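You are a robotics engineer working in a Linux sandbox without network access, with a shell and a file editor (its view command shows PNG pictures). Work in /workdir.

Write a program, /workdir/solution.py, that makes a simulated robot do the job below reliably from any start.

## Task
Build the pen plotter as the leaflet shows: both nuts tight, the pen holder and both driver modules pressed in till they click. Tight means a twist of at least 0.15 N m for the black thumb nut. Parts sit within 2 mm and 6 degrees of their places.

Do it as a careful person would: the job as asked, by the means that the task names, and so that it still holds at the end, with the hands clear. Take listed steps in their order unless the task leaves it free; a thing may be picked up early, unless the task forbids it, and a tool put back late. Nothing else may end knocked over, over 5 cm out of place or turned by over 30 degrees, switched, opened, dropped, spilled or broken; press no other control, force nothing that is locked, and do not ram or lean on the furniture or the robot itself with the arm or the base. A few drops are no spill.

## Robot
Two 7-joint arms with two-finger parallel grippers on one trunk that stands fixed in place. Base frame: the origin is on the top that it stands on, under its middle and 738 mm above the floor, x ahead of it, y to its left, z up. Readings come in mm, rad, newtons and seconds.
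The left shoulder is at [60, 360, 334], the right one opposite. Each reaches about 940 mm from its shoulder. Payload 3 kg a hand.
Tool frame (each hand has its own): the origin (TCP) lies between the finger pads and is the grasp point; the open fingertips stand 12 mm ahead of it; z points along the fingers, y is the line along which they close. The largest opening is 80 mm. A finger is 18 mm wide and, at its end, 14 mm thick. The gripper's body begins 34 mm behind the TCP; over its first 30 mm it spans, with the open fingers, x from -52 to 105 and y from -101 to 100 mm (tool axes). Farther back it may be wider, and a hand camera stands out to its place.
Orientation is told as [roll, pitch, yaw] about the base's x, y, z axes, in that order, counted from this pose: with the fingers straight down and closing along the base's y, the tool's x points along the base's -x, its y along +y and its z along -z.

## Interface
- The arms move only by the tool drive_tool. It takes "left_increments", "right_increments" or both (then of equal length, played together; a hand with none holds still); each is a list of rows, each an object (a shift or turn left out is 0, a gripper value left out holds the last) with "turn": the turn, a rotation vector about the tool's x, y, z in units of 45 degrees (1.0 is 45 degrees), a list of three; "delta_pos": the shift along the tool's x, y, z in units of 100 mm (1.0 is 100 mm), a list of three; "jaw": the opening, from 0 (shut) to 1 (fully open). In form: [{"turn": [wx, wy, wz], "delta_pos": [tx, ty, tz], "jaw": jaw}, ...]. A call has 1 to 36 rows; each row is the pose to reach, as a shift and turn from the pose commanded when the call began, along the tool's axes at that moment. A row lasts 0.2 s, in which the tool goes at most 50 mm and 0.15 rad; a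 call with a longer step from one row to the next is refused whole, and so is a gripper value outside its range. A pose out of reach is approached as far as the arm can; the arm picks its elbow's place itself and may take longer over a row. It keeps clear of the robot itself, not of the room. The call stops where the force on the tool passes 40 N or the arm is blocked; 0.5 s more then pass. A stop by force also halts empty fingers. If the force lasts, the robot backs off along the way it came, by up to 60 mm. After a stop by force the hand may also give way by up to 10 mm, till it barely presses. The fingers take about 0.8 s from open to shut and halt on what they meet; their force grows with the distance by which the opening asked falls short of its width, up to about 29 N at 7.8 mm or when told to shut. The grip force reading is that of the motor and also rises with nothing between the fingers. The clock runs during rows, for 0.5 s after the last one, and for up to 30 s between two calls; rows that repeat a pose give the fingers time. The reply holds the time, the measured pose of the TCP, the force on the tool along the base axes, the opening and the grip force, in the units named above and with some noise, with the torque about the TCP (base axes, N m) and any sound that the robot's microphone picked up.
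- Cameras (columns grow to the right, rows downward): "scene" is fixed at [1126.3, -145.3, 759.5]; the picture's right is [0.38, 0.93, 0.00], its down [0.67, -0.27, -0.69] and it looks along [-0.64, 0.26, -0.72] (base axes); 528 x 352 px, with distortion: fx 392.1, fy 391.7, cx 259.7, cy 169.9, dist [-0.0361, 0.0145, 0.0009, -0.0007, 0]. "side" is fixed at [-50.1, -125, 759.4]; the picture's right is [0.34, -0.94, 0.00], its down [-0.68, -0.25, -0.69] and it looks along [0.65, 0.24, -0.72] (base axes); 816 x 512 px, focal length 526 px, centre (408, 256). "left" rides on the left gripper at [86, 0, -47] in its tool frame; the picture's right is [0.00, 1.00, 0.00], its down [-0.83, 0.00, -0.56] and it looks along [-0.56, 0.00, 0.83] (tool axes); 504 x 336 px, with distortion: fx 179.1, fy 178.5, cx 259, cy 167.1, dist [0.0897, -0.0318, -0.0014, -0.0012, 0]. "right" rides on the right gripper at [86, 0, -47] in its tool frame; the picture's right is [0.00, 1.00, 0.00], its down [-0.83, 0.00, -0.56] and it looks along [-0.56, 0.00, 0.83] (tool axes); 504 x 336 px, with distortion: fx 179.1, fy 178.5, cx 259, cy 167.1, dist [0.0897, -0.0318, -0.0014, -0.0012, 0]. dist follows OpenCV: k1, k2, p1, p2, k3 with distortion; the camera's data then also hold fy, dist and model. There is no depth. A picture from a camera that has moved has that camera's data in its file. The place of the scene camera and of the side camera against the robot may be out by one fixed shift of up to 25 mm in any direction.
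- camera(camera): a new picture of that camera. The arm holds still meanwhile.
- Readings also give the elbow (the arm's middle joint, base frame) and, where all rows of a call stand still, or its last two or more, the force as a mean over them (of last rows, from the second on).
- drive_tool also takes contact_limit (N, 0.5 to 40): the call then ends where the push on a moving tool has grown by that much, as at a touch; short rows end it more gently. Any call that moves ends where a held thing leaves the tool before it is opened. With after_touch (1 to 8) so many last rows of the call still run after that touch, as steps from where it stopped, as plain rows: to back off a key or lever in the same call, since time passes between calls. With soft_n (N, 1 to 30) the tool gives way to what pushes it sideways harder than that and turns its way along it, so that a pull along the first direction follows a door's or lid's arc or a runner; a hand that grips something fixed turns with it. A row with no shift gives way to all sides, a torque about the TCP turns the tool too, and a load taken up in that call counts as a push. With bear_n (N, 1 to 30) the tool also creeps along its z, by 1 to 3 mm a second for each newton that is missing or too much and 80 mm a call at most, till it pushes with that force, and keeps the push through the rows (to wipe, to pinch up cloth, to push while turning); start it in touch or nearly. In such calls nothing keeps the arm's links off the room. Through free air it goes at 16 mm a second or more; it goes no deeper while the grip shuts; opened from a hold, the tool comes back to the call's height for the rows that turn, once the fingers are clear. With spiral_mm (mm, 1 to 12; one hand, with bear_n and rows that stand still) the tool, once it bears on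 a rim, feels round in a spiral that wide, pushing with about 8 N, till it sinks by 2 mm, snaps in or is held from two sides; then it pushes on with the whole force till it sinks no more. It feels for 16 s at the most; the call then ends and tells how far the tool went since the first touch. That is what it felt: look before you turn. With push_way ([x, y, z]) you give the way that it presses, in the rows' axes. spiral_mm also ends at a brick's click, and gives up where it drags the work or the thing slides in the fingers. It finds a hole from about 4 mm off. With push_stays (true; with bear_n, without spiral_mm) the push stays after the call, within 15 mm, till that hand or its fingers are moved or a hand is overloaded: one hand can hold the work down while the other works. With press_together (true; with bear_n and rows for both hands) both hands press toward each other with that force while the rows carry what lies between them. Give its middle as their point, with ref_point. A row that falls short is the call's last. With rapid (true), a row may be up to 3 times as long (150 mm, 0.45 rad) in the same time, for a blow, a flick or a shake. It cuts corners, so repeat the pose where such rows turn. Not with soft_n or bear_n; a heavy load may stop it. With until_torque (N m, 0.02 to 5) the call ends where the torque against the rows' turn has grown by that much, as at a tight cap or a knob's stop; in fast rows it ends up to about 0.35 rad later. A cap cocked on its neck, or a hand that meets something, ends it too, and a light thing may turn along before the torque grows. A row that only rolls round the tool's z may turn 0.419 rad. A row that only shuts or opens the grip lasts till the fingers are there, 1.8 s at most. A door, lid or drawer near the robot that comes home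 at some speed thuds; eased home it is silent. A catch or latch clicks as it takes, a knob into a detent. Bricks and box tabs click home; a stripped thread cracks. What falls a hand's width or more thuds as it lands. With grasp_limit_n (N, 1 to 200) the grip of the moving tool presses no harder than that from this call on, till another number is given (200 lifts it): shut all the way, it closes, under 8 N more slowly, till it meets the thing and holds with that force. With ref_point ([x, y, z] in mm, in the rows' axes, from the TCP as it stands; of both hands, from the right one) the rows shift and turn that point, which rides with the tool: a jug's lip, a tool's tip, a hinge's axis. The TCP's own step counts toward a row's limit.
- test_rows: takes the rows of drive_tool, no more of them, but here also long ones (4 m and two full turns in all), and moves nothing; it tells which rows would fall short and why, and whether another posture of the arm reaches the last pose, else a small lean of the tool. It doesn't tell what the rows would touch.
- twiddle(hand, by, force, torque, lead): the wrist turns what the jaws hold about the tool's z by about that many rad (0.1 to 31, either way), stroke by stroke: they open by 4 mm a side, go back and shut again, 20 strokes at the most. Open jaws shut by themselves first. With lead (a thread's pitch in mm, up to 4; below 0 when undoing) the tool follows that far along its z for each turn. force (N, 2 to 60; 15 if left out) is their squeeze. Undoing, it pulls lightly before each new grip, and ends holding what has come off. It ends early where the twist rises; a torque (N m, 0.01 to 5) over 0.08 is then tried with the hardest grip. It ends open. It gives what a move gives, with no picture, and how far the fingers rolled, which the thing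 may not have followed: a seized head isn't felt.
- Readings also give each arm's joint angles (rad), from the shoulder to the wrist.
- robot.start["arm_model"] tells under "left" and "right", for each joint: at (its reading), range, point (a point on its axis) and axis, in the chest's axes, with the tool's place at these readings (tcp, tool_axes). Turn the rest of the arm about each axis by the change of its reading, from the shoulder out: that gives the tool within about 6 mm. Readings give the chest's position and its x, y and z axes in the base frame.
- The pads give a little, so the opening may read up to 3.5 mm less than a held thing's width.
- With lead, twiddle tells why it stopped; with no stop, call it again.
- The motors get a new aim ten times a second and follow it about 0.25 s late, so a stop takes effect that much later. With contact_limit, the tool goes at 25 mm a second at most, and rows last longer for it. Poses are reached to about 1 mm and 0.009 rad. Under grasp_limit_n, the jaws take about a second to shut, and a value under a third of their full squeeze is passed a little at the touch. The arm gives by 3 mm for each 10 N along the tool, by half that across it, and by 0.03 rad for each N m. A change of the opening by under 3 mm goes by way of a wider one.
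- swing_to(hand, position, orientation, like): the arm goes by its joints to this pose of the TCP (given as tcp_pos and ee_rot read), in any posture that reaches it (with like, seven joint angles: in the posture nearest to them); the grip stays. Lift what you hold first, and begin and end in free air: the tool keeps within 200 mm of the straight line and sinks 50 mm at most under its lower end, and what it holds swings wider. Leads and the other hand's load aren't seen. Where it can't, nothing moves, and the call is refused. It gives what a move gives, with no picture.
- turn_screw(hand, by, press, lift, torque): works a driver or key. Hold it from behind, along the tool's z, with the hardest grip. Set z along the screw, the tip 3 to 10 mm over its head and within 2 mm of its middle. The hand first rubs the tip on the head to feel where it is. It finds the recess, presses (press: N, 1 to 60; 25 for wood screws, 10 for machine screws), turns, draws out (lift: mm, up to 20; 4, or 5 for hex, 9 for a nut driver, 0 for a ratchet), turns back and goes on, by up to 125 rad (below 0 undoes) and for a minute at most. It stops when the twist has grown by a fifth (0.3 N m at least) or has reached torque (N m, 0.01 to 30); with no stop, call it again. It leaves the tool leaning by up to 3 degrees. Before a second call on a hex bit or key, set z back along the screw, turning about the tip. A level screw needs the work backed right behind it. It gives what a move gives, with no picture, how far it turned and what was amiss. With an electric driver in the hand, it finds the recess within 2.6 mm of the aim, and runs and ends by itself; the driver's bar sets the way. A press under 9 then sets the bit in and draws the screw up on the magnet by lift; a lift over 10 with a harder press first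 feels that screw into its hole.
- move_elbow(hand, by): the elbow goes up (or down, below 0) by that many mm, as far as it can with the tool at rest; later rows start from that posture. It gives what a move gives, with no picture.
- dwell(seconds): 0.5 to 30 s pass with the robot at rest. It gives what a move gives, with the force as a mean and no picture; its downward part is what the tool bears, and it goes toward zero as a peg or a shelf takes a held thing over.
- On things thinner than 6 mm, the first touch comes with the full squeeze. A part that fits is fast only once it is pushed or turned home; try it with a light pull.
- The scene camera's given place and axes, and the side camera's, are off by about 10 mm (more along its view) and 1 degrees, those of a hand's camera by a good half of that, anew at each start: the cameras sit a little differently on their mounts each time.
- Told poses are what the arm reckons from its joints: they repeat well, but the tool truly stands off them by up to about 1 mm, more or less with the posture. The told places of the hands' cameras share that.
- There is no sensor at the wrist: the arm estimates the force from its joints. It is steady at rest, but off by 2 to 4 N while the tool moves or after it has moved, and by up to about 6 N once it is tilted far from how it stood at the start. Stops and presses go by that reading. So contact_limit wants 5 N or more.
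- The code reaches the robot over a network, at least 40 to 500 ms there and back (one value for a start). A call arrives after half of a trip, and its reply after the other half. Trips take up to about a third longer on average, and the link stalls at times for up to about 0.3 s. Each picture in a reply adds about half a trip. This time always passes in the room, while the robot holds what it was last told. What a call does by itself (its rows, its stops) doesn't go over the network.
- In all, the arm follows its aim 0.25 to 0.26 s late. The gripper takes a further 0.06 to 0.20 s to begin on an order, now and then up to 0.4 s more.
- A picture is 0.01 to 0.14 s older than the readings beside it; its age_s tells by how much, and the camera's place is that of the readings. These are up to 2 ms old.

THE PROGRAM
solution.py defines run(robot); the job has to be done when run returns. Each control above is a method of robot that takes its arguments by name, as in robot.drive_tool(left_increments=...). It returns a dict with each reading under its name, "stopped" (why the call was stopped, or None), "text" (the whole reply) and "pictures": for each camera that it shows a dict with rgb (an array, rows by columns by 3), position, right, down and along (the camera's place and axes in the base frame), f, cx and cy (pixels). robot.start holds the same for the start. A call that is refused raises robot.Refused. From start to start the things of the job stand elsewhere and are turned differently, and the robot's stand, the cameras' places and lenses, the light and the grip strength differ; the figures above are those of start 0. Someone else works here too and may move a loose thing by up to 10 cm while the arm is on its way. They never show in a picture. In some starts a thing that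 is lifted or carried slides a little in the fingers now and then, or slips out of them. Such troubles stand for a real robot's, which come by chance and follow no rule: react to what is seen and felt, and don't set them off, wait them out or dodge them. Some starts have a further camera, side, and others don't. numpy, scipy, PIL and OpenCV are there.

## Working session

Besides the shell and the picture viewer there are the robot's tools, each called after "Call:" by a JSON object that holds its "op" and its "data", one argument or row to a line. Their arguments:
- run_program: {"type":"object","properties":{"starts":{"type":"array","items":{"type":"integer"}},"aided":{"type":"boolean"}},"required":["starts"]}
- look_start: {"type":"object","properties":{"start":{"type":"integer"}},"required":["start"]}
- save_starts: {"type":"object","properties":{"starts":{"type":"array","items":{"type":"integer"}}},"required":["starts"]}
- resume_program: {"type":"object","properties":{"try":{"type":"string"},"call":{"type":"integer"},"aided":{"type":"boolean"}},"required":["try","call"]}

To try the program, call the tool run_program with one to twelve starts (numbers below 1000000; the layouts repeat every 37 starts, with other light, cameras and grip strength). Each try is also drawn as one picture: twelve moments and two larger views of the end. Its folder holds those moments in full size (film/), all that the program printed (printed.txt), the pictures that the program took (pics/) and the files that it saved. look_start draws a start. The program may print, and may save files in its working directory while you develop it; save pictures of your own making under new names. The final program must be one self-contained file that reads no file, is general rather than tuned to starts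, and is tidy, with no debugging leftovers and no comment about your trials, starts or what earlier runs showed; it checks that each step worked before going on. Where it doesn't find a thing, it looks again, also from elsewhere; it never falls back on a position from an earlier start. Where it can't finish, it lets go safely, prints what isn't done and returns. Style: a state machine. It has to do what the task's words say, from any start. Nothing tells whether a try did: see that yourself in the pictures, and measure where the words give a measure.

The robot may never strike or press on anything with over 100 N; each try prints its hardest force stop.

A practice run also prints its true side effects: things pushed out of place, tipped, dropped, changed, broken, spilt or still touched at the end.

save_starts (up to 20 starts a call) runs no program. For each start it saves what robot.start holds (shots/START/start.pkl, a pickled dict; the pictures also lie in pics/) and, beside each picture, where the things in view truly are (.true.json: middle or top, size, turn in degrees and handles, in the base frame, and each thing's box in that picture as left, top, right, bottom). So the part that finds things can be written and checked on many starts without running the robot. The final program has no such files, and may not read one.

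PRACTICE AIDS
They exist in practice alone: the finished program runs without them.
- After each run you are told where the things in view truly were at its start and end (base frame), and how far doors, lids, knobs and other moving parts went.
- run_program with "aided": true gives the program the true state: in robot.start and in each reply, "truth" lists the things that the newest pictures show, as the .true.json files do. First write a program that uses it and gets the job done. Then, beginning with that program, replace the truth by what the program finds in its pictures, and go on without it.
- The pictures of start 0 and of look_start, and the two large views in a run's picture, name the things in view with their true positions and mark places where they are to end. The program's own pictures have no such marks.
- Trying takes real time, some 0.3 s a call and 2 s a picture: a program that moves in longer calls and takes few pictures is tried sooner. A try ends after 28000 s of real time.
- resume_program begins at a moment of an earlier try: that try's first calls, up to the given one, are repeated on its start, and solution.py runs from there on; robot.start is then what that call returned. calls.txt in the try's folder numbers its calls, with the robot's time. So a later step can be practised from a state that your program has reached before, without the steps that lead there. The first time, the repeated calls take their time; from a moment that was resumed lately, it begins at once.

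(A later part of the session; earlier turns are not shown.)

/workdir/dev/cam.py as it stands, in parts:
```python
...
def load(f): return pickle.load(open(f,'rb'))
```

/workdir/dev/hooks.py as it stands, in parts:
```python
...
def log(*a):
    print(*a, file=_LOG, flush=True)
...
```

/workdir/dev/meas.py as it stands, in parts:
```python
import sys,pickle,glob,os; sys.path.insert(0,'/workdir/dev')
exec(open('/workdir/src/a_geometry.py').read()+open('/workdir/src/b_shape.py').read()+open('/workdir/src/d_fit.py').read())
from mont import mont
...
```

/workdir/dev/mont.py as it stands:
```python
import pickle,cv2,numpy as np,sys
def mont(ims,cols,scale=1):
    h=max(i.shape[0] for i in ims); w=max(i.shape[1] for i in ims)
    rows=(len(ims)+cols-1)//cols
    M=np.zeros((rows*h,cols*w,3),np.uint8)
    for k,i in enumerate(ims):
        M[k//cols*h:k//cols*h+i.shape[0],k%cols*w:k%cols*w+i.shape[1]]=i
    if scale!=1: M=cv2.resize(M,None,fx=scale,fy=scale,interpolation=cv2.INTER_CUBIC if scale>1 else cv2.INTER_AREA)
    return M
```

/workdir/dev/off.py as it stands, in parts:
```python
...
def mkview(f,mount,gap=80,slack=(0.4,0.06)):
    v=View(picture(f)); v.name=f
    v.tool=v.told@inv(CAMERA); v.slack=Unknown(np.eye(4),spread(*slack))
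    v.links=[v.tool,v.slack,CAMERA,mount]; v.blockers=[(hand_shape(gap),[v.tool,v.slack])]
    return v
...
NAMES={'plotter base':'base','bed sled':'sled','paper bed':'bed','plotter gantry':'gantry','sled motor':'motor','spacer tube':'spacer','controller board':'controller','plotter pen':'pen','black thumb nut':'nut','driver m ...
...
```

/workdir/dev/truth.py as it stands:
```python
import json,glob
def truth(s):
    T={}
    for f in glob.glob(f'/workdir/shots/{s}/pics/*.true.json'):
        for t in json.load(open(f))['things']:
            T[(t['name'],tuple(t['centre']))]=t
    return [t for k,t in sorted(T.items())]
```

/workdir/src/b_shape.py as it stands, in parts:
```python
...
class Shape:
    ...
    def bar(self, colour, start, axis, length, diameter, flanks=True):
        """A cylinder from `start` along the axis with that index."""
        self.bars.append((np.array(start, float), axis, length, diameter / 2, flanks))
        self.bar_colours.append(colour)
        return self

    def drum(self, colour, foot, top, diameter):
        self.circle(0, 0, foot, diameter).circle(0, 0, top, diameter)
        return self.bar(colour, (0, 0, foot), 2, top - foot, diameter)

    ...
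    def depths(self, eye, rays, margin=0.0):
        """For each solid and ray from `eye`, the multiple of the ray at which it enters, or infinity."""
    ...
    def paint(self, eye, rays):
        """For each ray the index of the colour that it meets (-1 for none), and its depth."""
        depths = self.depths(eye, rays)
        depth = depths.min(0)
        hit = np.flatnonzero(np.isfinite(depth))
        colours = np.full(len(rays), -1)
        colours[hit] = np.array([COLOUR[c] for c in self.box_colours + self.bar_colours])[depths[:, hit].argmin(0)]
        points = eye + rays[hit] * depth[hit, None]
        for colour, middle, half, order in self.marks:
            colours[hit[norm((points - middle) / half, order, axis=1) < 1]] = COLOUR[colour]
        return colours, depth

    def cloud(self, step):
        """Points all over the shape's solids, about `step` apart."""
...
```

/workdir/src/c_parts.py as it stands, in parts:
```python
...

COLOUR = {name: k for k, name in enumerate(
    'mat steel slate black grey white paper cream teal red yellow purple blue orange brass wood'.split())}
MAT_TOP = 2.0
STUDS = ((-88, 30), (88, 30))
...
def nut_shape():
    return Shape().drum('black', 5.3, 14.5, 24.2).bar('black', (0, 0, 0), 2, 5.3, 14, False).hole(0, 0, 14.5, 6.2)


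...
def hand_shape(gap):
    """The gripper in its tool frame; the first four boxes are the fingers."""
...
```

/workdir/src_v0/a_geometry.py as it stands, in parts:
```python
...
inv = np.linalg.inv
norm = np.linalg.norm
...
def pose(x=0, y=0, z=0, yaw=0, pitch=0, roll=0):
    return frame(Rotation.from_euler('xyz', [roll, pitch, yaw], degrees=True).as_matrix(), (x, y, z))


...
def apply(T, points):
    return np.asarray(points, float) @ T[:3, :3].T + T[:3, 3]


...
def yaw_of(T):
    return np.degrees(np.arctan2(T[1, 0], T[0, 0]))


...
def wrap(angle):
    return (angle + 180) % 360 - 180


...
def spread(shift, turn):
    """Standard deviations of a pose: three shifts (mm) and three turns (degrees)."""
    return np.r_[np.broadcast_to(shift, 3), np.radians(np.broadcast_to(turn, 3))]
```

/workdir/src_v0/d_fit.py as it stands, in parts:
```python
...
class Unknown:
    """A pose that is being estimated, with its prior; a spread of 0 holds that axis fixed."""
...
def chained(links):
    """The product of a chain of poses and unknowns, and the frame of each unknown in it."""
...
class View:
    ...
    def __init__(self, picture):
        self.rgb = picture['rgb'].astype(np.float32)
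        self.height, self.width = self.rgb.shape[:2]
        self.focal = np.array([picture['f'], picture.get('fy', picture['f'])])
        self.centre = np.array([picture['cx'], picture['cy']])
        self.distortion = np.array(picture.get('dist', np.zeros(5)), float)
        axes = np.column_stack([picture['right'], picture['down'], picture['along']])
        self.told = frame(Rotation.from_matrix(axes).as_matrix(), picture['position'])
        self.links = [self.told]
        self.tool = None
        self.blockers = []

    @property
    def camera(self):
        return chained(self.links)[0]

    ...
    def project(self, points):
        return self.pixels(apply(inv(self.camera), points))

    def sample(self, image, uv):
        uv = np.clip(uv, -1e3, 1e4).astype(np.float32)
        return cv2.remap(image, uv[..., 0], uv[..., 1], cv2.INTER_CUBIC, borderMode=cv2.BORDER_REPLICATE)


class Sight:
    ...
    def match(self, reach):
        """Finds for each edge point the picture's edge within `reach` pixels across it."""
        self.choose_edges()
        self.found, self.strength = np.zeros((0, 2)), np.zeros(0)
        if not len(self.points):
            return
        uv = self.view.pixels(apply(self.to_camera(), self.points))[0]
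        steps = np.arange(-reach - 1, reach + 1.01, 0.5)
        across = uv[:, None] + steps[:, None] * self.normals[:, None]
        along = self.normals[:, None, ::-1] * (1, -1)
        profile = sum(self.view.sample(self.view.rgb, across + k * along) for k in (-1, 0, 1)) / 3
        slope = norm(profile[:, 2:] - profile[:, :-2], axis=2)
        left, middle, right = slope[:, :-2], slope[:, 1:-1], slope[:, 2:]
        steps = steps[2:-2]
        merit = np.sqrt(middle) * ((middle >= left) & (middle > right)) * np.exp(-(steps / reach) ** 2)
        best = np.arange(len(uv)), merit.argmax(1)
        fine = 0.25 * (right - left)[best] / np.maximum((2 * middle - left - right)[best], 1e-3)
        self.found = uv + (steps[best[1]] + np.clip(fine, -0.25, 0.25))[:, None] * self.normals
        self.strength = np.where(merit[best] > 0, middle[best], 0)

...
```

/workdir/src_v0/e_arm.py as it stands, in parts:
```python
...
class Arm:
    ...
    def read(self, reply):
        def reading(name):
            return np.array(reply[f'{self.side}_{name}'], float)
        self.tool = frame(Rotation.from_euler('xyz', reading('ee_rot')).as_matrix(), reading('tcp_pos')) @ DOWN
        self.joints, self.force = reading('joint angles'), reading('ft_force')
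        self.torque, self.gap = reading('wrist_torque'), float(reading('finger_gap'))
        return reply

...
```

View /workdir/v/a.png

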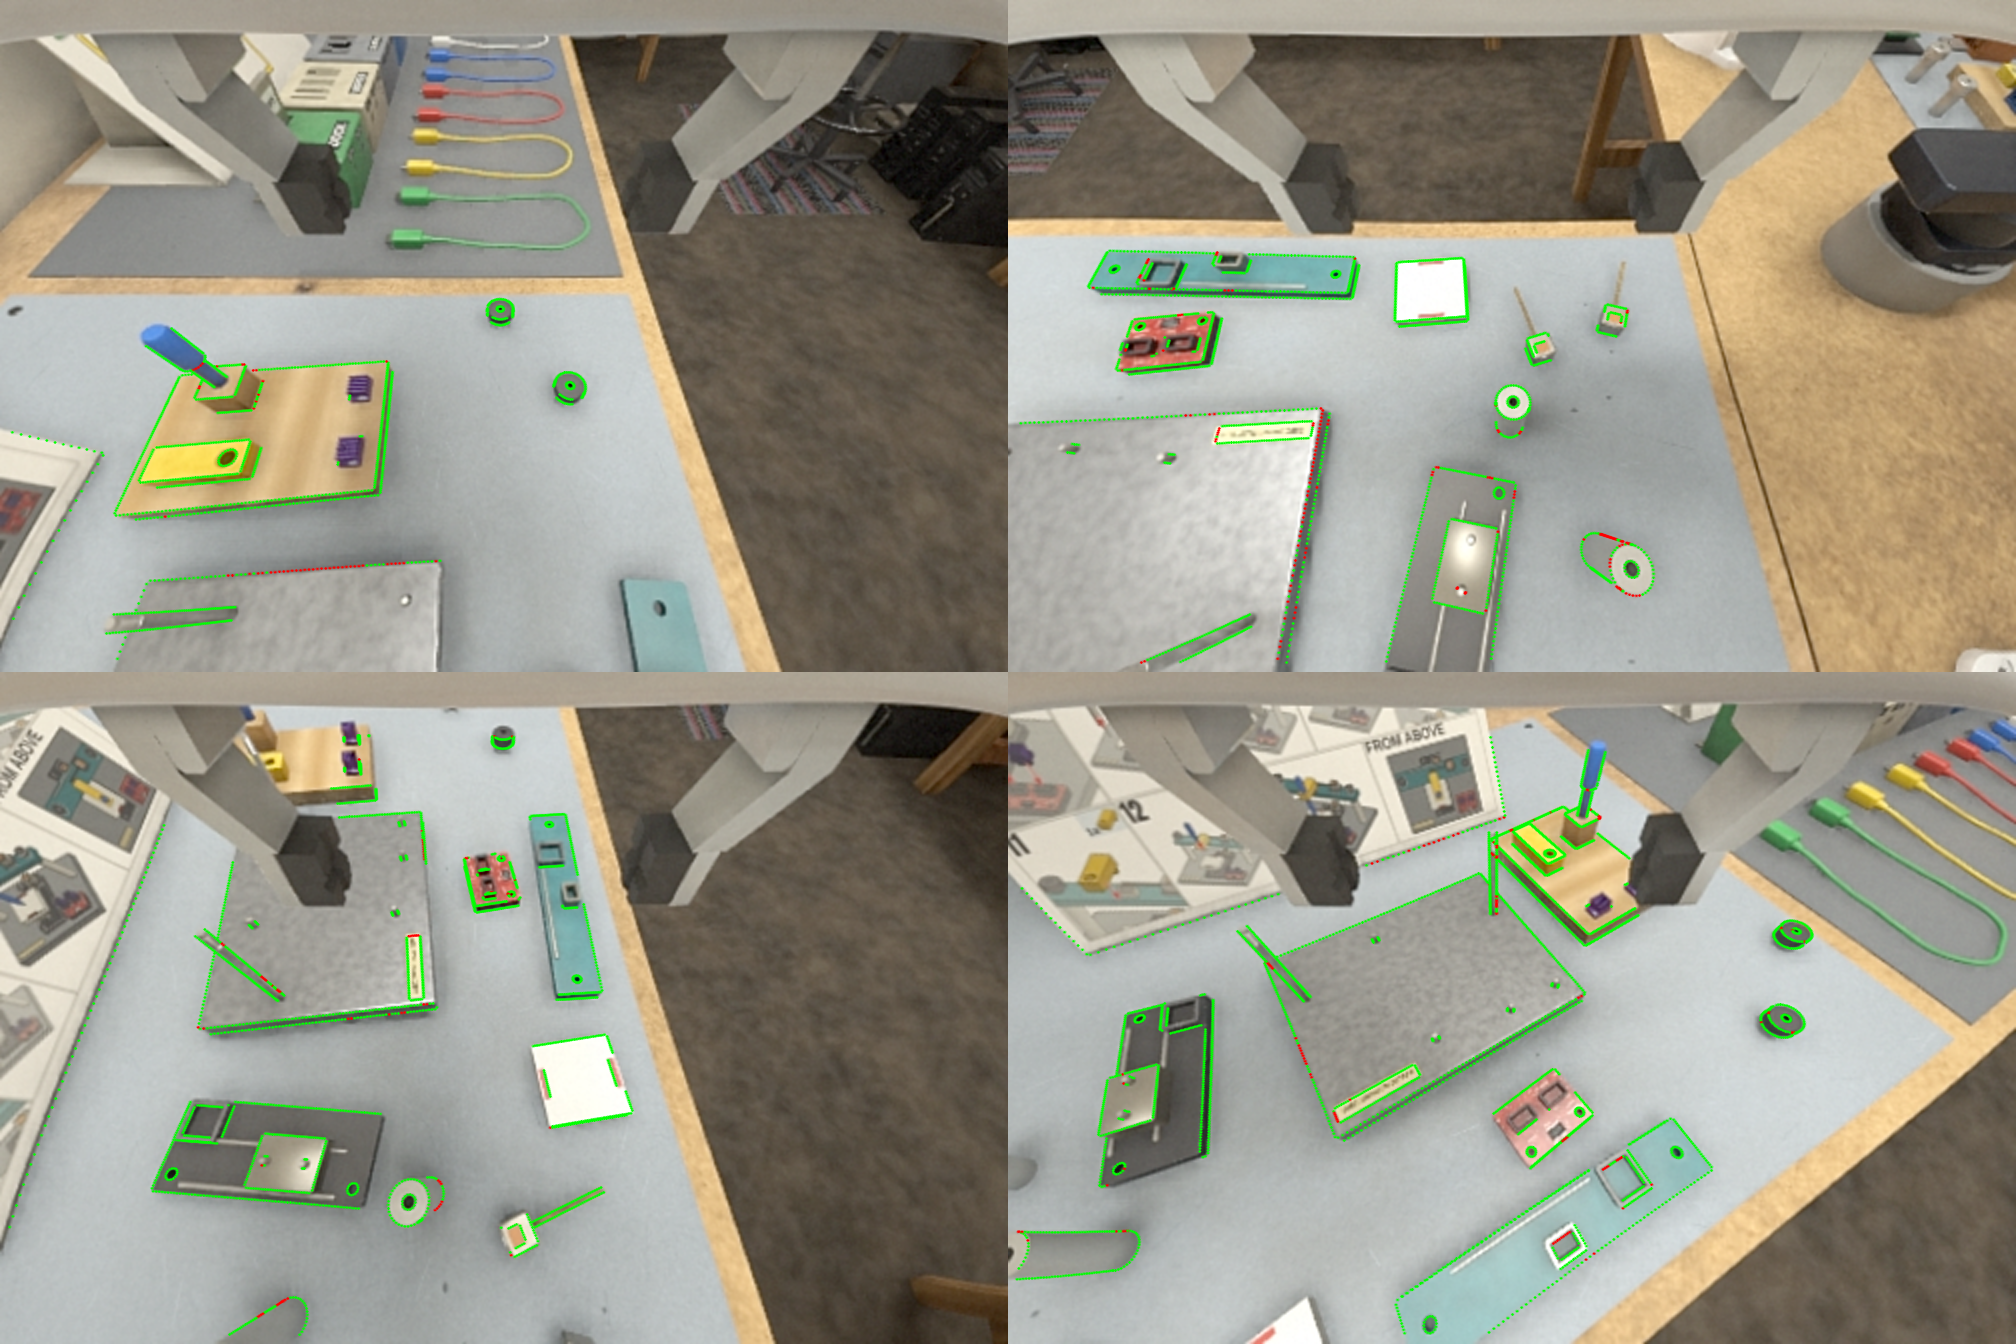

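```bash
cd /workdir/dev && cat > col2.py <<'E'
from off import *
SH={k:globals()[k+'_shape']() for k in list(NAMES.values())+['rack']}
out=pickle.load(open('col.pkl','rb')); names=list(COLOUR)
data={}
for s,(M,slack,th) in out.items():
    mount=Unknown(M,spread(1,1)); mats=[]
    for f,sl in zip(sorted(glob.glob(f'../runs/009_start{s}/pics/*left.png'))[1:],slack):
        v=mkview(f,mount); v.slack.T=sl
        uu,vv=np.meshgrid(np.arange(v.width),np.arange(v.height))
        K=np.array([[v.focal[0],0,v.centre[0]],[0,v.focal[1],v.centre[1]],[0,0,1]])
        xy=cv2.undistortPoints(np.stack([uu,vv],-1).reshape(-1,1,2).astype(np.float32),K,v.distortion)[:,0]
        rays=np.c_[xy,np.ones(len(xy))]; C=v.camera
        best=np.full(len(rays),np.inf); lab=np.full(len(rays),-1); kind=np.full(len(rays),-1)
        for i,(k,T) in enumerate(th):
            N=inv(T)@C; c,d=SH[k].paint(N[:3,3],rays@N[:3,:3].T); m=d<best; best[m]=d[m]; lab[m]=c[m]; kind[m]=i
        w=rays@C[:3,:3].T; g=C[:3,3]+w*((2-C[2,3])/w[:,2])[:,None]
        lab[(lab<0)&(w[:,2]<0)&(g[:,0]>190)&(g[:,0]<860)&(g[:,1]>-60)&(g[:,1]<330)]=0
        N=inv(v.tool)@C; lab[np.isfinite(hand_shape(80).depths(N[:3,3],rays@N[:3,:3].T,4).min(0))]=-1
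        lab=lab.reshape(uu.shape); kind=kind.reshape(uu.shape)
        pure=ndimage.maximum_filter(lab,3)==ndimage.minimum_filter(lab,3)
        rgb=cv2.GaussianBlur(v.rgb,(0,0),0.7)
        mat=np.median(rgb[pure&(lab==0)],0); mats.append(mat)
        L=np.log(rgb+12)-np.log(mat+12); F=np.stack([L[...,0]-L[...,2],L[...,1]-(L[...,0]+L[...,2])/2,L.mean(2)],-1)
        for i in np.unique(kind):
            for c in np.unique(lab[kind==i]):
                m=(pure|(c in(COLOUR['brass'],COLOUR['orange'])))&(lab==c)&(kind==i)
                if c>=0 and m.sum(): data.setdefault((names[c],th[i][0] if i>=0 else ''),[]).append(F[m][::1+m.sum()//400])
    print(s,np.round(mats).astype(int).tolist())
for k in sorted(data):
    d=np.vstack(data[k]); print('%-8s %-10s %5d'%(k+(len(d),)),*[np.percentile(d[:,j],[3,15,50,85,97]) for j in range(3)])
pickle.dump(data,open('col2.pkl','wb'))
E
export OMP_NUM_THREADS=1 OPENBLAS_NUM_THREADS=1; time python3 col2.py
```

```text
0 [[155, 160, 153], [153, 157, 153], [136, 140, 137], [158, 164, 160], [171, 176, 171], [152, 158, 152], [165, 170, 164]]
1 [[137, 145, 154], [136, 144, 152], [134, 142, 150], [134, 142, 150], [132, 140, 148], [141, 149, 158], [145, 154, 163]]
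2 [[149, 158, 168], [153, 161, 171], [157, 166, 176], [148, 156, 165], [158, 167, 178], [147, 156, 165], [160, 169, 180]]
5 [[182, 190, 193], [153, 159, 162], [174, 181, 188], [153, 160, 165], [163, 169, 173], [151, 157, 159], [157, 164, 166]]
7 [[151, 153, 155], [160, 162, 164], [164, 167, 170], [144, 146, 149], [160, 163, 165], [151, 154, 157], [141, 143, 146]]
9 [[137, 147, 157], [141, 152, 163], [149, 160, 170], [147, 157, 168], [147, 158, 168], [143, 154, 164], [157, 168, 180]]
11 [[135, 139, 145], [139, 143, 149], [139, 143, 150], [146, 150, 157], [149, 154, 160], [136, 141, 147], [134, 139, 144]]
13 [[147, 158, 169], [151, 162, 173], [166, 177, 189], [149, 160, 170], [143, 153, 164], [151, 162, 173], [160, 172, 184]]
black    controller  3400 [0.19 0.3  0.47 0.79 1.06] [-0.41 -0.3  -0.18 -0.11 -0.06] [-1.85 -1.57 -1.22 -0.9  -0.7 ]
black    gantry       247 [-0.77 -0.65 -0.34 -0.12 -0.07] [0.02 0.05 0.15 0.29 0.34] [-1.93 -1.65 -1.25 -0.79 -0.64]
black    holder       794 [0.39 0.5  1.65 1.85 2.  ] [0.   0.03 0.41 0.56 0.65] [-1.74 -1.62 -1.34 -0.6  -0.44]
black    nut        11564 [-0.01  0.03  0.08  0.1   0.14] [-0.03 -0.02 -0.01 -0.01  0.  ] [-1.36 -1.17 -0.7  -0.52 -0.4 ]
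black    sled         432 [-0.01  0.01  0.04  0.09  0.12] [-0.05 -0.03 -0.01 -0.    0.01] [-2.21 -2.03 -1.5  -0.89 -0.74]
black    spacer       381 [0.15 0.16 0.19 0.25 0.32] [-0.    0.01  0.02  0.03  0.04] [-1.74 -1.57 -1.28 -1.06 -0.91]
blue     pen         3575 [-1.11 -1.04 -0.78 -0.38 -0.04] [-0.16 -0.13 -0.09 -0.05 -0.03] [-0.97 -0.8  -0.66 -0.43 -0.22]
brass    motor       4271 [0.14 0.21 0.3  0.48 0.63] [0.   0.01 0.03 0.07 0.11] [-0.6  -0.44 -0.28 -0.15 -0.04]
cream    base       11250 [0.23 0.3  0.37 0.42 0.45] [0.06 0.07 0.08 0.09 0.1 ] [-0.16 -0.01  0.17  0.3   0.36]
grey     gantry       347 [-0.01  0.01  0.04  0.08  0.1 ] [0.01 0.02 0.03 0.04 0.04] [0.   0.04 0.1  0.16 0.2 ]
grey     motor       6656 [0.05 0.09 0.15 0.23 0.32] [-0.    0.01  0.01  0.02  0.03] [-0.93 -0.75 -0.44  0.08  0.33]
grey     sled       13411 [0.15 0.2  0.23 0.26 0.28] [0.   0.01 0.02 0.03 0.03] [-1.31 -0.49 -0.31 -0.01  0.25]
grey     spacer     19417 [0.03 0.05 0.08 0.15 0.18] [-0.01  0.    0.01  0.01  0.02] [-0.63 -0.53 -0.4   0.06  0.3 ]
mat                 22317 [-0.04 -0.02 -0.01  0.01  0.03] [-0.02 -0.01 -0.    0.    0.01] [-0.39 -0.18 -0.    0.12  0.19]
orange   motor       2437 [0.41 0.53 0.75 0.94 1.09] [-0.01  0.    0.02  0.06  0.09] [-0.37 -0.28 -0.11  0.05  0.17]
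paper    leaflet    12116 [-0.03  0.13  0.17  0.19  0.54] [-0.07 -0.    0.01  0.02  0.11] [-0.79 -0.49  0.04  0.24  0.3 ]
purple   module      9191 [-0.27 -0.24 -0.13  0.04  0.21] [-0.6  -0.55 -0.48 -0.32 -0.18] [-1.15 -1.   -0.77 -0.37 -0.13]
red      bed          308 [0.45 0.49 0.54 0.8  0.9 ] [-0.34 -0.3  -0.2  -0.17 -0.15] [-0.34 -0.25 -0.1   0.    0.05]
red      controller 12367 [0.12 0.41 0.69 0.9  1.05] [-0.39 -0.34 -0.26 -0.16 -0.05] [-1.39 -0.85 -0.4  -0.2  -0.04]
slate    gantry      5797 [-0.26 -0.12  0.03  0.15  0.2 ] [-0.    0.02  0.04  0.12  0.18] [-1.41 -1.08 -0.62 -0.17  0.2 ]
slate    sled       15385 [0.04 0.08 0.1  0.12 0.13] [-0.03 -0.02 -0.01 -0.    0.  ] [-1.39 -1.01 -0.82 -0.57 -0.38]
steel    base       21977 [0.04 0.06 0.07 0.1  0.12] [-0.02 -0.01 -0.01 -0.    0.  ] [-0.46 -0.28 -0.09  0.17  0.37]
teal     gantry     18037 [-0.51 -0.45 -0.35 -0.24 -0.17] [0.08 0.11 0.17 0.21 0.24] [-1.09 -0.43 -0.21 -0.1  -0.04]
white    bed        14679 [0.01 0.07 0.11 0.13 0.15] [-0.03 -0.01  0.    0.01  0.01] [-0.41  0.34  0.41  0.44  0.46]
wood     rack       14250 [0.45 0.52 0.6  0.69 0.77] [0.02 0.04 0.06 0.08 0.09] [-0.94 -0.49 -0.11  0.06  0.16]
yellow   holder     10031 [0.91 1.04 1.27 1.55 1.8 ] [0.27 0.32 0.41 0.49 0.57] [-1.06 -0.84 -0.14  0.02  0.1 ]
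real	0m36.930s
user	0m29.317s
sys	0m7.596s
```

```bash
cd /workdir && python3 - <<'E'
s=open('src/c_parts.py').read()
s=s.replace("""COLOUR = {name: k for k, name in enumerate(
    'mat steel slate black grey white paper cream teal red yellow purple blue orange brass wood'.split())}
""",'''# Each colour as ranges of warmth, greenness and brightness: logarithms, counted from the mat's.
TONES = {
    'mat': ((-0.04, 0.025), (-0.02, 0.02), (-0.6, 0.3)),
    'steel': ((0.05, 0.14), (-0.04, 0.02), (-0.55, 0.5)),
    'grey': ((0.05, 0.3), (-0.01, 0.04), (-0.9, 0.5)),
    'slate': ((-0.1, 0.2), (-0.04, 0.1), (-3, -0.45)),
    'black': ((-0.4, 1.8), (-0.3, 0.5), (-3, -0.85)),
    'white': ((0, 0.18), (-0.04, 0.03), (0.27, 0.9)),
    'paper': ((0.11, 0.24), (-0.02, 0.04), (-0.7, 0.5)),
    'cream': ((0.23, 0.5), (0.045, 0.12), (-0.3, 0.5)),
    'teal': ((-0.7, -0.15), (0.06, 0.35), (-1.4, 0.2)),
    'red': ((0.3, 1.4), (-0.5, -0.09), (-1.3, 0.3)),
    'yellow': ((0.85, 2.3), (0.22, 0.8), (-1.4, 0.4)),
    'purple': ((-0.5, 0.25), (-0.8, -0.2), (-1.6, 0.2)),
    'blue': ((-1.5, -0.35), (-0.25, 0.02), (-1.4, 0.1)),
    'orange': ((0.45, 1.3), (-0.04, 0.11), (-0.6, 0.4)),
    'brass': ((0.2, 0.9), (0, 0.16), (-0.9, 0.2)),
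    'wood': ((0.42, 0.9), (0.01, 0.12), (-1.1, 0.3)),
}
TONE_SOFTNESS = (0.025, 0.025, 0.15)
COLOURS = list(TONES)
''')
s=s.replace("Shape().drum('black', 5.3, 14.5, 24.2).bar('black',","Shape().drum('slate', 5.3, 14.5, 24.2).bar('slate',")
open('src/c_parts.py','w').write(s)
s=open('src/b_shape.py').read()
s=s.replace("COLOUR[c] for c","COLOURS.index(c) for c").replace("= COLOUR[colour]","= COLOURS.index(colour)")
s=s.replace("""        colours[hit] = np.array([COLOURS.index(c) for c in self.box_colours + self.bar_colours])[depths[:, hit].argmin(0)]
""","""        palette = np.array([COLOURS.index(colour) for colour in self.box_colours + self.bar_colours])
        colours[hit] = palette[depths[:, hit].argmin(0)]
""")
open('src/b_shape.py','w').write(s)
E
cat > src/f_find.py <<'E'
# ----------------------------------------------------------------------------
# Finding: the pictures' colours are laid on level planes and compared with each shape from above
# ----------------------------------------------------------------------------

CELL = 2.0
BENCH = (100, 980, -150, 520)
MAT_MIDDLE = (200, 850, -50, 280)


def tones_of(rgb):
    logs = np.log(cv2.GaussianBlur(rgb, (0, 0), 0.6) + 12)
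    red, green, blue = np.moveaxis(logs, -1, 0)
    return np.dstack([red - blue, green - (red + blue) / 2, logs.mean(2)])


def grid_of(area, height, cell=CELL):
    xs, ys = np.meshgrid(np.arange(area[0], area[1], cell), np.arange(area[2], area[3], cell))
    return np.dstack([xs, ys, np.full(xs.shape, height)])


def mat_hue(views):
    """Warmth and greenness of the mat: the commonest ones in the middle of the bench."""
    hues = []
    for view in views:
        uv, inside = view.project(grid_of(MAT_MIDDLE, MAT_TOP, 5))
        hues.append(view.sample(tones_of(view.rgb), uv)[inside, :2])
    hues = np.vstack(hues)
    counts = cKDTree(hues).query_ball_point(hues[::50], 0.012, return_length=True)
    return np.median(hues[norm(hues - hues[::50][counts.argmax()], axis=1) < 0.025], 0)


def likeness(view, colour):
    """A picture that is 1 where the view shows that colour and -1 where it doesn't."""
    if colour not in view.likeness:
        low, high = np.array(TONES[colour]).T
        inside = np.minimum(view.tones - low, high - view.tones) / TONE_SOFTNESS + 1
        view.likeness[colour] = (2 * np.clip(inside, 0, 1).min(2) - 1).astype(np.float32)
    return view.likeness[colour]


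def take_tones(view, hue):
    """Counts the view's tones from the mat's, and marks the pixels that the robot's own hand covers."""
    tones = tones_of(view.rgb)
    on_mat = norm(tones[..., :2] - hue, axis=2) < 0.02
    brightness = np.percentile(tones[on_mat, 2], 60) if on_mat.mean() > 0.02 else np.log(165)
    view.tones, view.likeness = tones - (*hue, brightness), {}
    lens = np.array([[view.focal[0], 0, view.centre[0]], [0, view.focal[1], view.centre[1]], [0, 0, 1]])
    pixels = grid_of((1, view.width + 1, 1, view.height + 1), 0, 3)[..., :2]
    rays = cv2.undistortPoints(pixels.reshape(-1, 1, 2), lens, view.distortion)[:, 0]
    rays, free = np.c_[rays, np.ones(len(rays))], np.ones(len(rays), bool)
    for shape, links in view.blockers:
        N = inv(chained(links)[0]) @ view.camera
        free &= np.isinf(shape.depths(N[:3, 3], rays @ N[:3, :3].T, 2).min(0))
    view.free = cv2.resize(free.reshape(pixels.shape[:2]).astype(np.float32), (view.width, view.height))


class Layers:
    """How much each cell of a level plane looks like a colour, as a mean over some views."""

    def __init__(self, views, area):
        self.views, self.area = views, area
        self.looks, self.maps = {}, {}

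    def map(self, colour, height):
        if height not in self.looks:
            points, self.looks[height] = grid_of(self.area, height), []
            for view in self.views:
                uv, inside = view.project(points)
                nearness = (300 / np.maximum(norm(points - view.camera[:3, 3], axis=2), 150)) ** 3
                self.looks[height].append((uv.astype(np.float32), inside * view.sample(view.free, uv) * nearness))
        if (colour, height) not in self.maps:
            looks = list(zip(self.views, self.looks[height]))
            total = sum(weight * view.sample(likeness(view, colour), uv) for view, (uv, weight) in looks)
            self.maps[colour, height] = (total / (sum(weight for _, (_, weight) in looks) + 0.01)).astype(np.float32)
        return self.maps[colour, height]


def template(shape, rest):
    """A shape that lies in the pose `rest`, from above: groups of (colour, height, weight, points), rim included."""
    outline = apply(rest, shape.cloud(10))
    reach = np.abs(outline[:, :2]).max() + 14
    step = max(1.0, reach / 60)
    points = grid_of((-reach, reach, -reach, reach), 0, step)
    eye, N = np.array([0, 0, 1e5]), inv(rest)
    colours, depth = shape.paint(apply(N, eye), (points.reshape(-1, 3) - eye) @ N[:3, :3].T)
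    colours = colours.reshape(points.shape[:2])
    heights = np.where(colours < 0, 0, 1e5 * (1 - depth.reshape(colours.shape)))
    distance, nearest = ndimage.distance_transform_edt(colours < 0, step, return_indices=True)
    rim = (distance > 5) & (distance < 9 + step)
    layer = max(4.0, heights.max() / 16)
    heights = np.round(np.where(rim, heights[tuple(nearest)] - 5, heights) / layer) * layer
    groups = []
    for cells, palette, share in ((colours >= 0, colours, 0.6), (rim, colours[tuple(nearest)], -0.4)):
        found = [(COLOURS[int(c)], h, points[cells & (palette == c) & (heights == h), :2])
                 for c, h in np.unique(np.c_[palette[cells], heights[cells]], axis=0)]
        weights = np.array([len(group[2]) for group in found]) ** 0.6
        weights *= weights > 0.1 * weights.max()
        groups += [(c, h, share * w / weights.sum(), xy) for (c, h, xy), w in zip(found, weights) if w]
    return groups


def candidates(layers, shape, rest, yaws, count):
    """The poses, of `rest` turned and shifted over the layers' area, that match the colours best."""
    groups = template(shape, rest)
    half = int(max(norm(xy, axis=1).max() for *_, xy in groups) / CELL) + 2
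    peaks = []
    for yaw in yaws:
        score, turn = 0, pose(yaw=yaw)[:2, :2]
        for colour, height, weight, xy in groups:
            kernel = np.zeros((2 * half + 1,) * 2, np.float32)
            cells = np.round(xy @ turn.T / CELL).astype(int) + half
            np.add.at(kernel, (cells[:, 1], cells[:, 0]), weight / len(xy))
            score = score + cv2.filter2D(layers.map(colour, height), -1, kernel, borderType=cv2.BORDER_CONSTANT)
        rows, columns = np.nonzero((score == cv2.dilate(score, np.ones((9, 9)))) & (score > 0))
        peaks += [(score[r, c], layers.area[0] + c * CELL, layers.area[2] + r * CELL, yaw)
                  for r, c in zip(rows, columns)]
    best = []
    for score, x, y, yaw in sorted(peaks, reverse=True):
        if all(np.hypot(x - u, y - v) > 14 or abs(wrap(yaw - turn)) > 50 for _, u, v, turn in best):
            best.append((score, x, y, yaw))
            if len(best) == count:
                break
    return [(score, pose(x, y, 0, yaw) @ rest) for score, x, y, yaw in best]


E
python3 - <<'E'
s=open('/workdir/src/d_fit.py').read()
s=s.replace("""        self.blockers = []

    @property""","""        self.blockers = []
        self.tones = self.likeness = self.free = None

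    @property""")
open('/workdir/src/d_fit.py','w').write(s)
E
cd dev && cat > det.py <<'E'
from off import *
SH={k:globals()[k+'_shape']() for k in list(NAMES.values())+['rack']}
out=pickle.load(open('col.pkl','rb'))
REST=dict(base=pose(z=16.8),module=pose(z=11),holder=pose(z=8),pen=pose(z=8),leaflet=pose(z=4,roll=62.5))
for s in map(int,sys.argv[2:]):
    M,slack,th=out[s]; t0=time.time()
    mount=Unknown(M if sys.argv[1]=='c' else np.eye(4),spread(1,1))
    views=[mkview(f,mount) for f in sorted(glob.glob(f'../runs/009_start{s}/pics/*left.png'))[1:]]
    hue=mat_hue(views)
    for v in views: take_tones(v,hue)
    L=Layers(views,BENCH); line=''
    for k in SH:
        yaws=[0] if k in('nut','spacer','pen') else range(-30,31,5) if k=='leaflet' else range(0,360,6)
        c=candidates(L,SH[k],REST.get(k,pose(z=2)),yaws,4)
        tr=[T for kk,T in th if kk==k]
        def err(T):
            d,a=min((norm((T-U)[:2,3]),abs(wrap(yaw_of(T)-yaw_of(U)))) for U in tr)
            return '*%.0f/%.0f'%(d,a) if d<15 else ''
        line+=' %s[%s]'%(k[:4],' '.join('%.2f%s'%(sc,err(T)) for sc,T in c))
    print(s,hue,'%.0fs'%(time.time()-t0),line)
E
export OMP_NUM_THREADS=1 OPENBLAS_NUM_THREADS=1; python3 det.py u 0 1 7 & python3 det.py c 0 1 7 > /tmp/c.txt; wait; cat /tmp/c.txt
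```

```text
Traceback (most recent call last):
  File "/workdir/dev/det.py", line 10, in <module>
    for v in views: take_tones(v,hue)
                    ~~~~~~~~~~^^^^^^^
  File "SRC", line 689, in take_tones
cv2.error: OpenCV(4.12.0) /io/opencv/modules/calib3d/src/undistort.dispatch.cpp:538: error: (-215:Assertion failed) npoints >= 0 && src.isContinuous() && (depth == CV_32F || depth == CV_64F) in function 'undistortPoints'

Traceback (most recent call last):
  File "/workdir/dev/det.py", line 10, in <module>
    for v in views: take_tones(v,hue)
                    ~~~~~~~~~~^^^^^^^
  File "SRC", line 689, in take_tones
cv2.error: OpenCV(4.12.0) /io/opencv/modules/calib3d/src/undistort.dispatch.cpp:538: error: (-215:Assertion failed) npoints >= 0 && src.isContinuous() && (depth == CV_32F || depth == CV_64F) in function 'undistortPoints'
```

```bash
cd /workdir && sed -i 's/pixels.reshape(-1, 1, 2), lens/pixels.reshape(-1, 1, 2).copy(), lens/' src/f_find.py && cd dev && export OMP_NUM_THREADS=1 OPENBLAS_NUM_THREADS=1; python3 det.py u 0 1 7 & python3 det.py c 0 1 7 > /tmp/c.txt; wait; cat /tmp/c.txt
```

```text
Traceback (most recent call last):
  File "/workdir/dev/det.py", line 10, in <module>
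    for v in views: take_tones(v,hue)
                    ~~~~~~~~~~^^^^^^^
  File "SRC", line 689, in take_tones
cv2.error: OpenCV(4.12.0) /io/opencv/modules/calib3d/src/undistort.dispatch.cpp:538: error: (-215:Assertion failed) npoints >= 0 && src.isContinuous() && (depth == CV_32F || depth == CV_64F) in function 'undistortPoints'

Traceback (most recent call last):
  File "/workdir/dev/det.py", line 10, in <module>
    for v in views: take_tones(v,hue)
                    ~~~~~~~~~~^^^^^^^
  File "SRC", line 689, in take_tones
cv2.error: OpenCV(4.12.0) /io/opencv/modules/calib3d/src/undistort.dispatch.cpp:538: error: (-215:Assertion failed) npoints >= 0 && src.isContinuous() && (depth == CV_32F || depth == CV_64F) in function 'undistortPoints'
```

```bash
cd /workdir && sed -i 's/np.full(xs.shape, height)\])/np.full(xs.shape, float(height))])/' src/f_find.py && cd dev && export OMP_NUM_THREADS=1 OPENBLAS_NUM_THREADS=1; python3 det.py u 0 1 7 & python3 det.py c 0 1 7 > /tmp/c.txt; wait; cat /tmp/c.txt
```

```text
0 [-0.03  0.02] 31s  base[0.84*2/2 0.82*4/178 0.58 0.53] sled[0.70*8/1 0.55*8/179 0.51 0.51] bed[0.73*4/179 0.73*4/1 0.62*4/89 0.62*4/91] gant[3.80 3.76 3.73 3.70] moto[2.88 2.79 2.77 2.57] spac[8.78 2.92 2.75 1.29] cont[5.67 5.58 5.48 5.44] pen[43.99 43.25 43.24 9.98] nut[4.03 3.62 3.56 3.14] modu[2.49 2.13 1.95 1.88] hold[1.90 1.86 1.69 1.63] leaf[2.28 2.26 2.26 2.25] rack[2.20 2.19 2.14 2.14]
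1 [-0.11  0.  ] 32s  base[0.89*0/2 0.87*0/178 0.56 0.55] sled[0.65*0/0 0.52 0.47*0/180 0.44] bed[0.71*4/180 0.71*4/0 0.61*2/90 0.61*2/90] gant[0.60 0.57 0.57 0.54] moto[11.80 11.77 11.38 11.17] spac[5.41 1.54 1.23 1.21] cont[14.63 14.50 14.39 14.25] pen[17.77 1.89 1.88 1.84] nut[58.79 2.73 0.80 0.65] modu[14.62 14.62 14.47 14.47] hold[5.37 5.28 5.27 5.19] leaf[4.65 4.65 4.65 3.40] rack[2.37 2.36 2.36 2.35]
7 [-0.03 -0.  ] 36s  base[0.78*5/1 0.77*5/179 0.52 0.51] sled[0.57*10/1 0.53 0.49 0.49] bed[0.59*3/176 0.59*3/4 0.53 0.52*0/94] gant[0.53 0.52 0.52 0.51] moto[5.31 5.30 5.15 5.13] spac[6.56 2.83 2.59 1.59] cont[3.06 2.87 2.78 2.60] pen[5.53 3.35 2.12 2.09] nut[12.50 1.64 1.21 1.02] modu[14.21 14.21 13.52 13.52] hold[13.29 9.52 9.36 8.80] leaf[5.46 5.44 5.42 5.42] rack[0.63 0.60 0.59 0.56]
0 [-0.03  0.02] 30s  base[0.86*2/2 0.84*2/178 0.65 0.62] sled[0.77*1/1 0.61 0.60 0.56*1/179] bed[4.34 4.32 3.84 3.80] gant[1.26 1.25 1.11 1.09] moto[5.51 5.44 5.21 5.16] spac[13.58 8.77 3.63 3.29] cont[4.96 4.55 4.41 4.06] pen[132.54 5.93 4.30 1.99] nut[3.05 2.21 1.22 0.91*1/22] modu[1.68 1.66 1.66 1.58] hold[2.59 2.06 1.95 1.68] leaf[6.71 6.44 6.43 6.42] rack[0.64*1/178 0.60*1/2 0.56 0.55]
1 [-0.11  0.  ] 32s  base[0.92*0/2 0.90*0/178 0.64 0.57] sled[3.89 3.86 3.84 3.83] bed[9.11 8.82 8.74 6.12] gant[5.87 5.87 5.85 5.84] moto[14.22 14.16 14.12 14.05] spac[3.52 3.37 3.23 3.16] cont[10.23 9.94 9.86 6.87] pen[28.59 28.48 6.09 2.76] nut[1.92 0.87*1/19 0.82 0.81] modu[49.16 41.37 41.29 41.29] hold[6.56 6.23 6.10 5.81] leaf[2.15 2.12 2.12 2.12] rack[1.85 1.85 1.81 1.81]
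7 [-0.03 -0.  ] 34s  base[0.93*1/1 0.91*1/179 0.66 0.58] sled[0.88 0.86 0.84 0.83] bed[3.98 3.78 3.41 3.33] gant[4.57 4.54 4.43 4.38] moto[2846.95 2846.62 2846.41 2846.06] spac[15.03 6.28 4.75 3.44] cont[4.83 4.77 4.49 4.33] pen[4.46 3.18 1.26 1.06] nut[10.66 0.89*1/4 0.88*1/30 0.84] modu[1.22 1.22 0.99 0.99] hold[1.34 1.18 1.16 1.15] leaf[411.64 411.63 411.63 411.63] rack[0.69*0/179 0.65*0/1 0.55 0.55]
```

```bash
cd /workdir && python3 - <<'E'
s=open('src/d_fit.py').read()
s=s.replace("""    def sample(self, image, uv):""","""    def sample(self, image, uv, method=cv2.INTER_LINEAR):""").replace("uv[..., 1], cv2.INTER_CUBIC, borderMode","uv[..., 1], method, borderMode")
s=s.replace("across + k * along) for k","across + k * along, cv2.INTER_CUBIC) for k")
open('src/d_fit.py','w').write(s)
E
cd dev && export OMP_NUM_THREADS=1 OPENBLAS_NUM_THREADS=1; python3 det.py u 0 1 7 & python3 det.py c 0 1 7 > /tmp/c.txt; wait; cat /tmp/c.txt
```

```text
0 [-0.03  0.02] 30s  base[0.84*2/2 0.82*2/178 0.58 0.52] sled[0.69*8/1 0.55*8/179 0.37 0.37] bed[0.72*4/179 0.72*4/1 0.62*4/89 0.62*4/91] gant[0.46*6/1 0.39*5/179 0.22 0.21] moto[0.48*4/0 0.43 0.40 0.40] spac[0.67*6/31 0.50*2/12 0.40 0.38] cont[0.53*5/0 0.48*5/180 0.32*5/126 0.31*2/126] pen[0.58 0.35 0.32 0.31] nut[0.67*8/8 0.63*6/22 0.55 0.50] modu[0.62*6/178 0.62*6/2 0.59*5/178 0.59*5/2] hold[0.59*10/2 0.57*10/176 0.39 0.39] leaf[0.25 0.25 0.22 0.22] rack[0.61*8/178 0.56*8/2 0.55 0.55]
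1 [-0.11  0.  ] 33s  base[0.88*0/2 0.86*0/178 0.56 0.55] sled[0.65*0/0 0.52 0.47*0/180 0.45] bed[0.70*4/180 0.70*4/0 0.61*2/90 0.61*2/90] gant[0.43*4/2 0.39*5/178 0.22 0.21] moto[0.42 0.41 0.40 0.38] spac[0.65*2/35 0.49 0.48*4/7 0.46] cont[0.58*5/3 0.49*5/177 0.36*5/129 0.36*9/51] pen[0.63*9/2 0.37 0.34 0.31] nut[0.64 0.60*5/19 0.56 0.56*11/1] modu[0.55*3/178 0.55*3/2 0.55*5/4 0.55*5/176] hold[0.61*5/2 0.58*5/178 0.37 0.30] leaf[0.29 0.27 0.26 0.25] rack[0.65*4/178 0.61*6/2 0.54 0.54]
7 [-0.03 -0.  ] 33s  base[0.78*5/1 0.77*5/179 0.51 0.51] sled[0.57*10/1 0.52 0.49 0.48] bed[0.59*3/176 0.59*3/4 0.52*0/94 0.52*0/86] gant[0.38*1/2 0.36*3/178 0.20 0.20] moto[0.42*7/2 0.40 0.39 0.38] spac[0.69*9/13 0.50*4/11 0.43 0.41] cont[0.48*0/3 0.40*0/177 0.31*2/123 0.30*2/57] pen[0.74 0.35 0.31 0.31] nut[0.62*7/30 0.55 0.50*8/4 0.43] modu[0.49*8/179 0.49*8/1 0.49*7/179 0.49*7/1] hold[0.44 0.41 0.37*6/5 0.35*6/175] leaf[0.31 0.26 0.26 0.25] rack[0.56 0.54 0.53*4/175 0.52]
0 [-0.03  0.02] 36s  base[0.86*2/2 0.84*2/178 0.64 0.62] sled[0.77*1/1 0.55*1/179 0.38 0.37] bed[0.85*1/179 0.85*1/1 0.67*1/89 0.67*1/91] gant[0.54*1/1 0.44*2/179 0.25 0.24] moto[0.72*1/0 0.63*1/2 0.47 0.45] spac[0.78*1/12 0.77*1/31 0.42 0.36] cont[0.69*1/0 0.56*2/180 0.36*2/126 0.36*3/126] pen[0.71*5/4 0.31 0.31 0.31] nut[0.88*1/22 0.88*1/8 0.54 0.52] modu[0.79*1/178 0.79*1/2 0.75*2/178 0.75*2/2] hold[0.73*1/2 0.70*1/178 0.43 0.41] leaf[0.23*4/1 0.20 0.20 0.20] rack[0.63*1/178 0.60*1/2 0.55 0.55]
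1 [-0.11  0.  ] 33s  base[0.91*0/2 0.89*0/178 0.64 0.57] sled[0.74*0/0 0.53*2/180 0.52 0.51] bed[0.85*0/180 0.85*0/0 0.66*0/90 0.66*0/90] gant[0.51*1/2 0.45*1/178 0.27 0.25] moto[0.66*1/1 0.48 0.47 0.47] spac[0.76*1/35 0.64*0/7 0.45 0.44] cont[0.70*1/3 0.55*1/177 0.40*2/129 0.39*2/123] pen[0.82*4/2 0.32 0.31 0.31] nut[0.85*1/19 0.71*4/1 0.66 0.61] modu[0.75*2/172 0.75*2/8 0.74*1/4 0.74*1/176] hold[0.74*1/4 0.68*1/178 0.38 0.33] leaf[0.29*12/1 0.25 0.24 0.23] rack[0.68*1/178 0.64*1/2 0.55 0.53]
7 [-0.03 -0.  ] 31s  base[0.92*1/1 0.90*1/179 0.66 0.58] sled[0.80*1/1 0.61*1/179 0.50 0.47] bed[0.84*0/2 0.84*0/178 0.66*2/88 0.66*2/92] gant[0.54*1/2 0.43*1/178 0.24 0.24] moto[0.70*2/1 0.49*1/2 0.46 0.46] spac[0.77*0/13 0.65*0/11 0.40 0.39] cont[0.69*0/3 0.54*2/177 0.38*2/129 0.37*2/123] pen[0.78*7/5 0.32 0.31 0.31] nut[0.86*1/4 0.86*1/30 0.59 0.58] modu[0.78*0/179 0.78*0/1 0.76*0/179 0.76*0/1] hold[0.69*1/1 0.60*1/179 0.30 0.28*13/53] leaf[0.30*7/2 0.30*15/3 0.26 0.26] rack[0.68*0/179 0.64*0/1 0.54 0.54]
```

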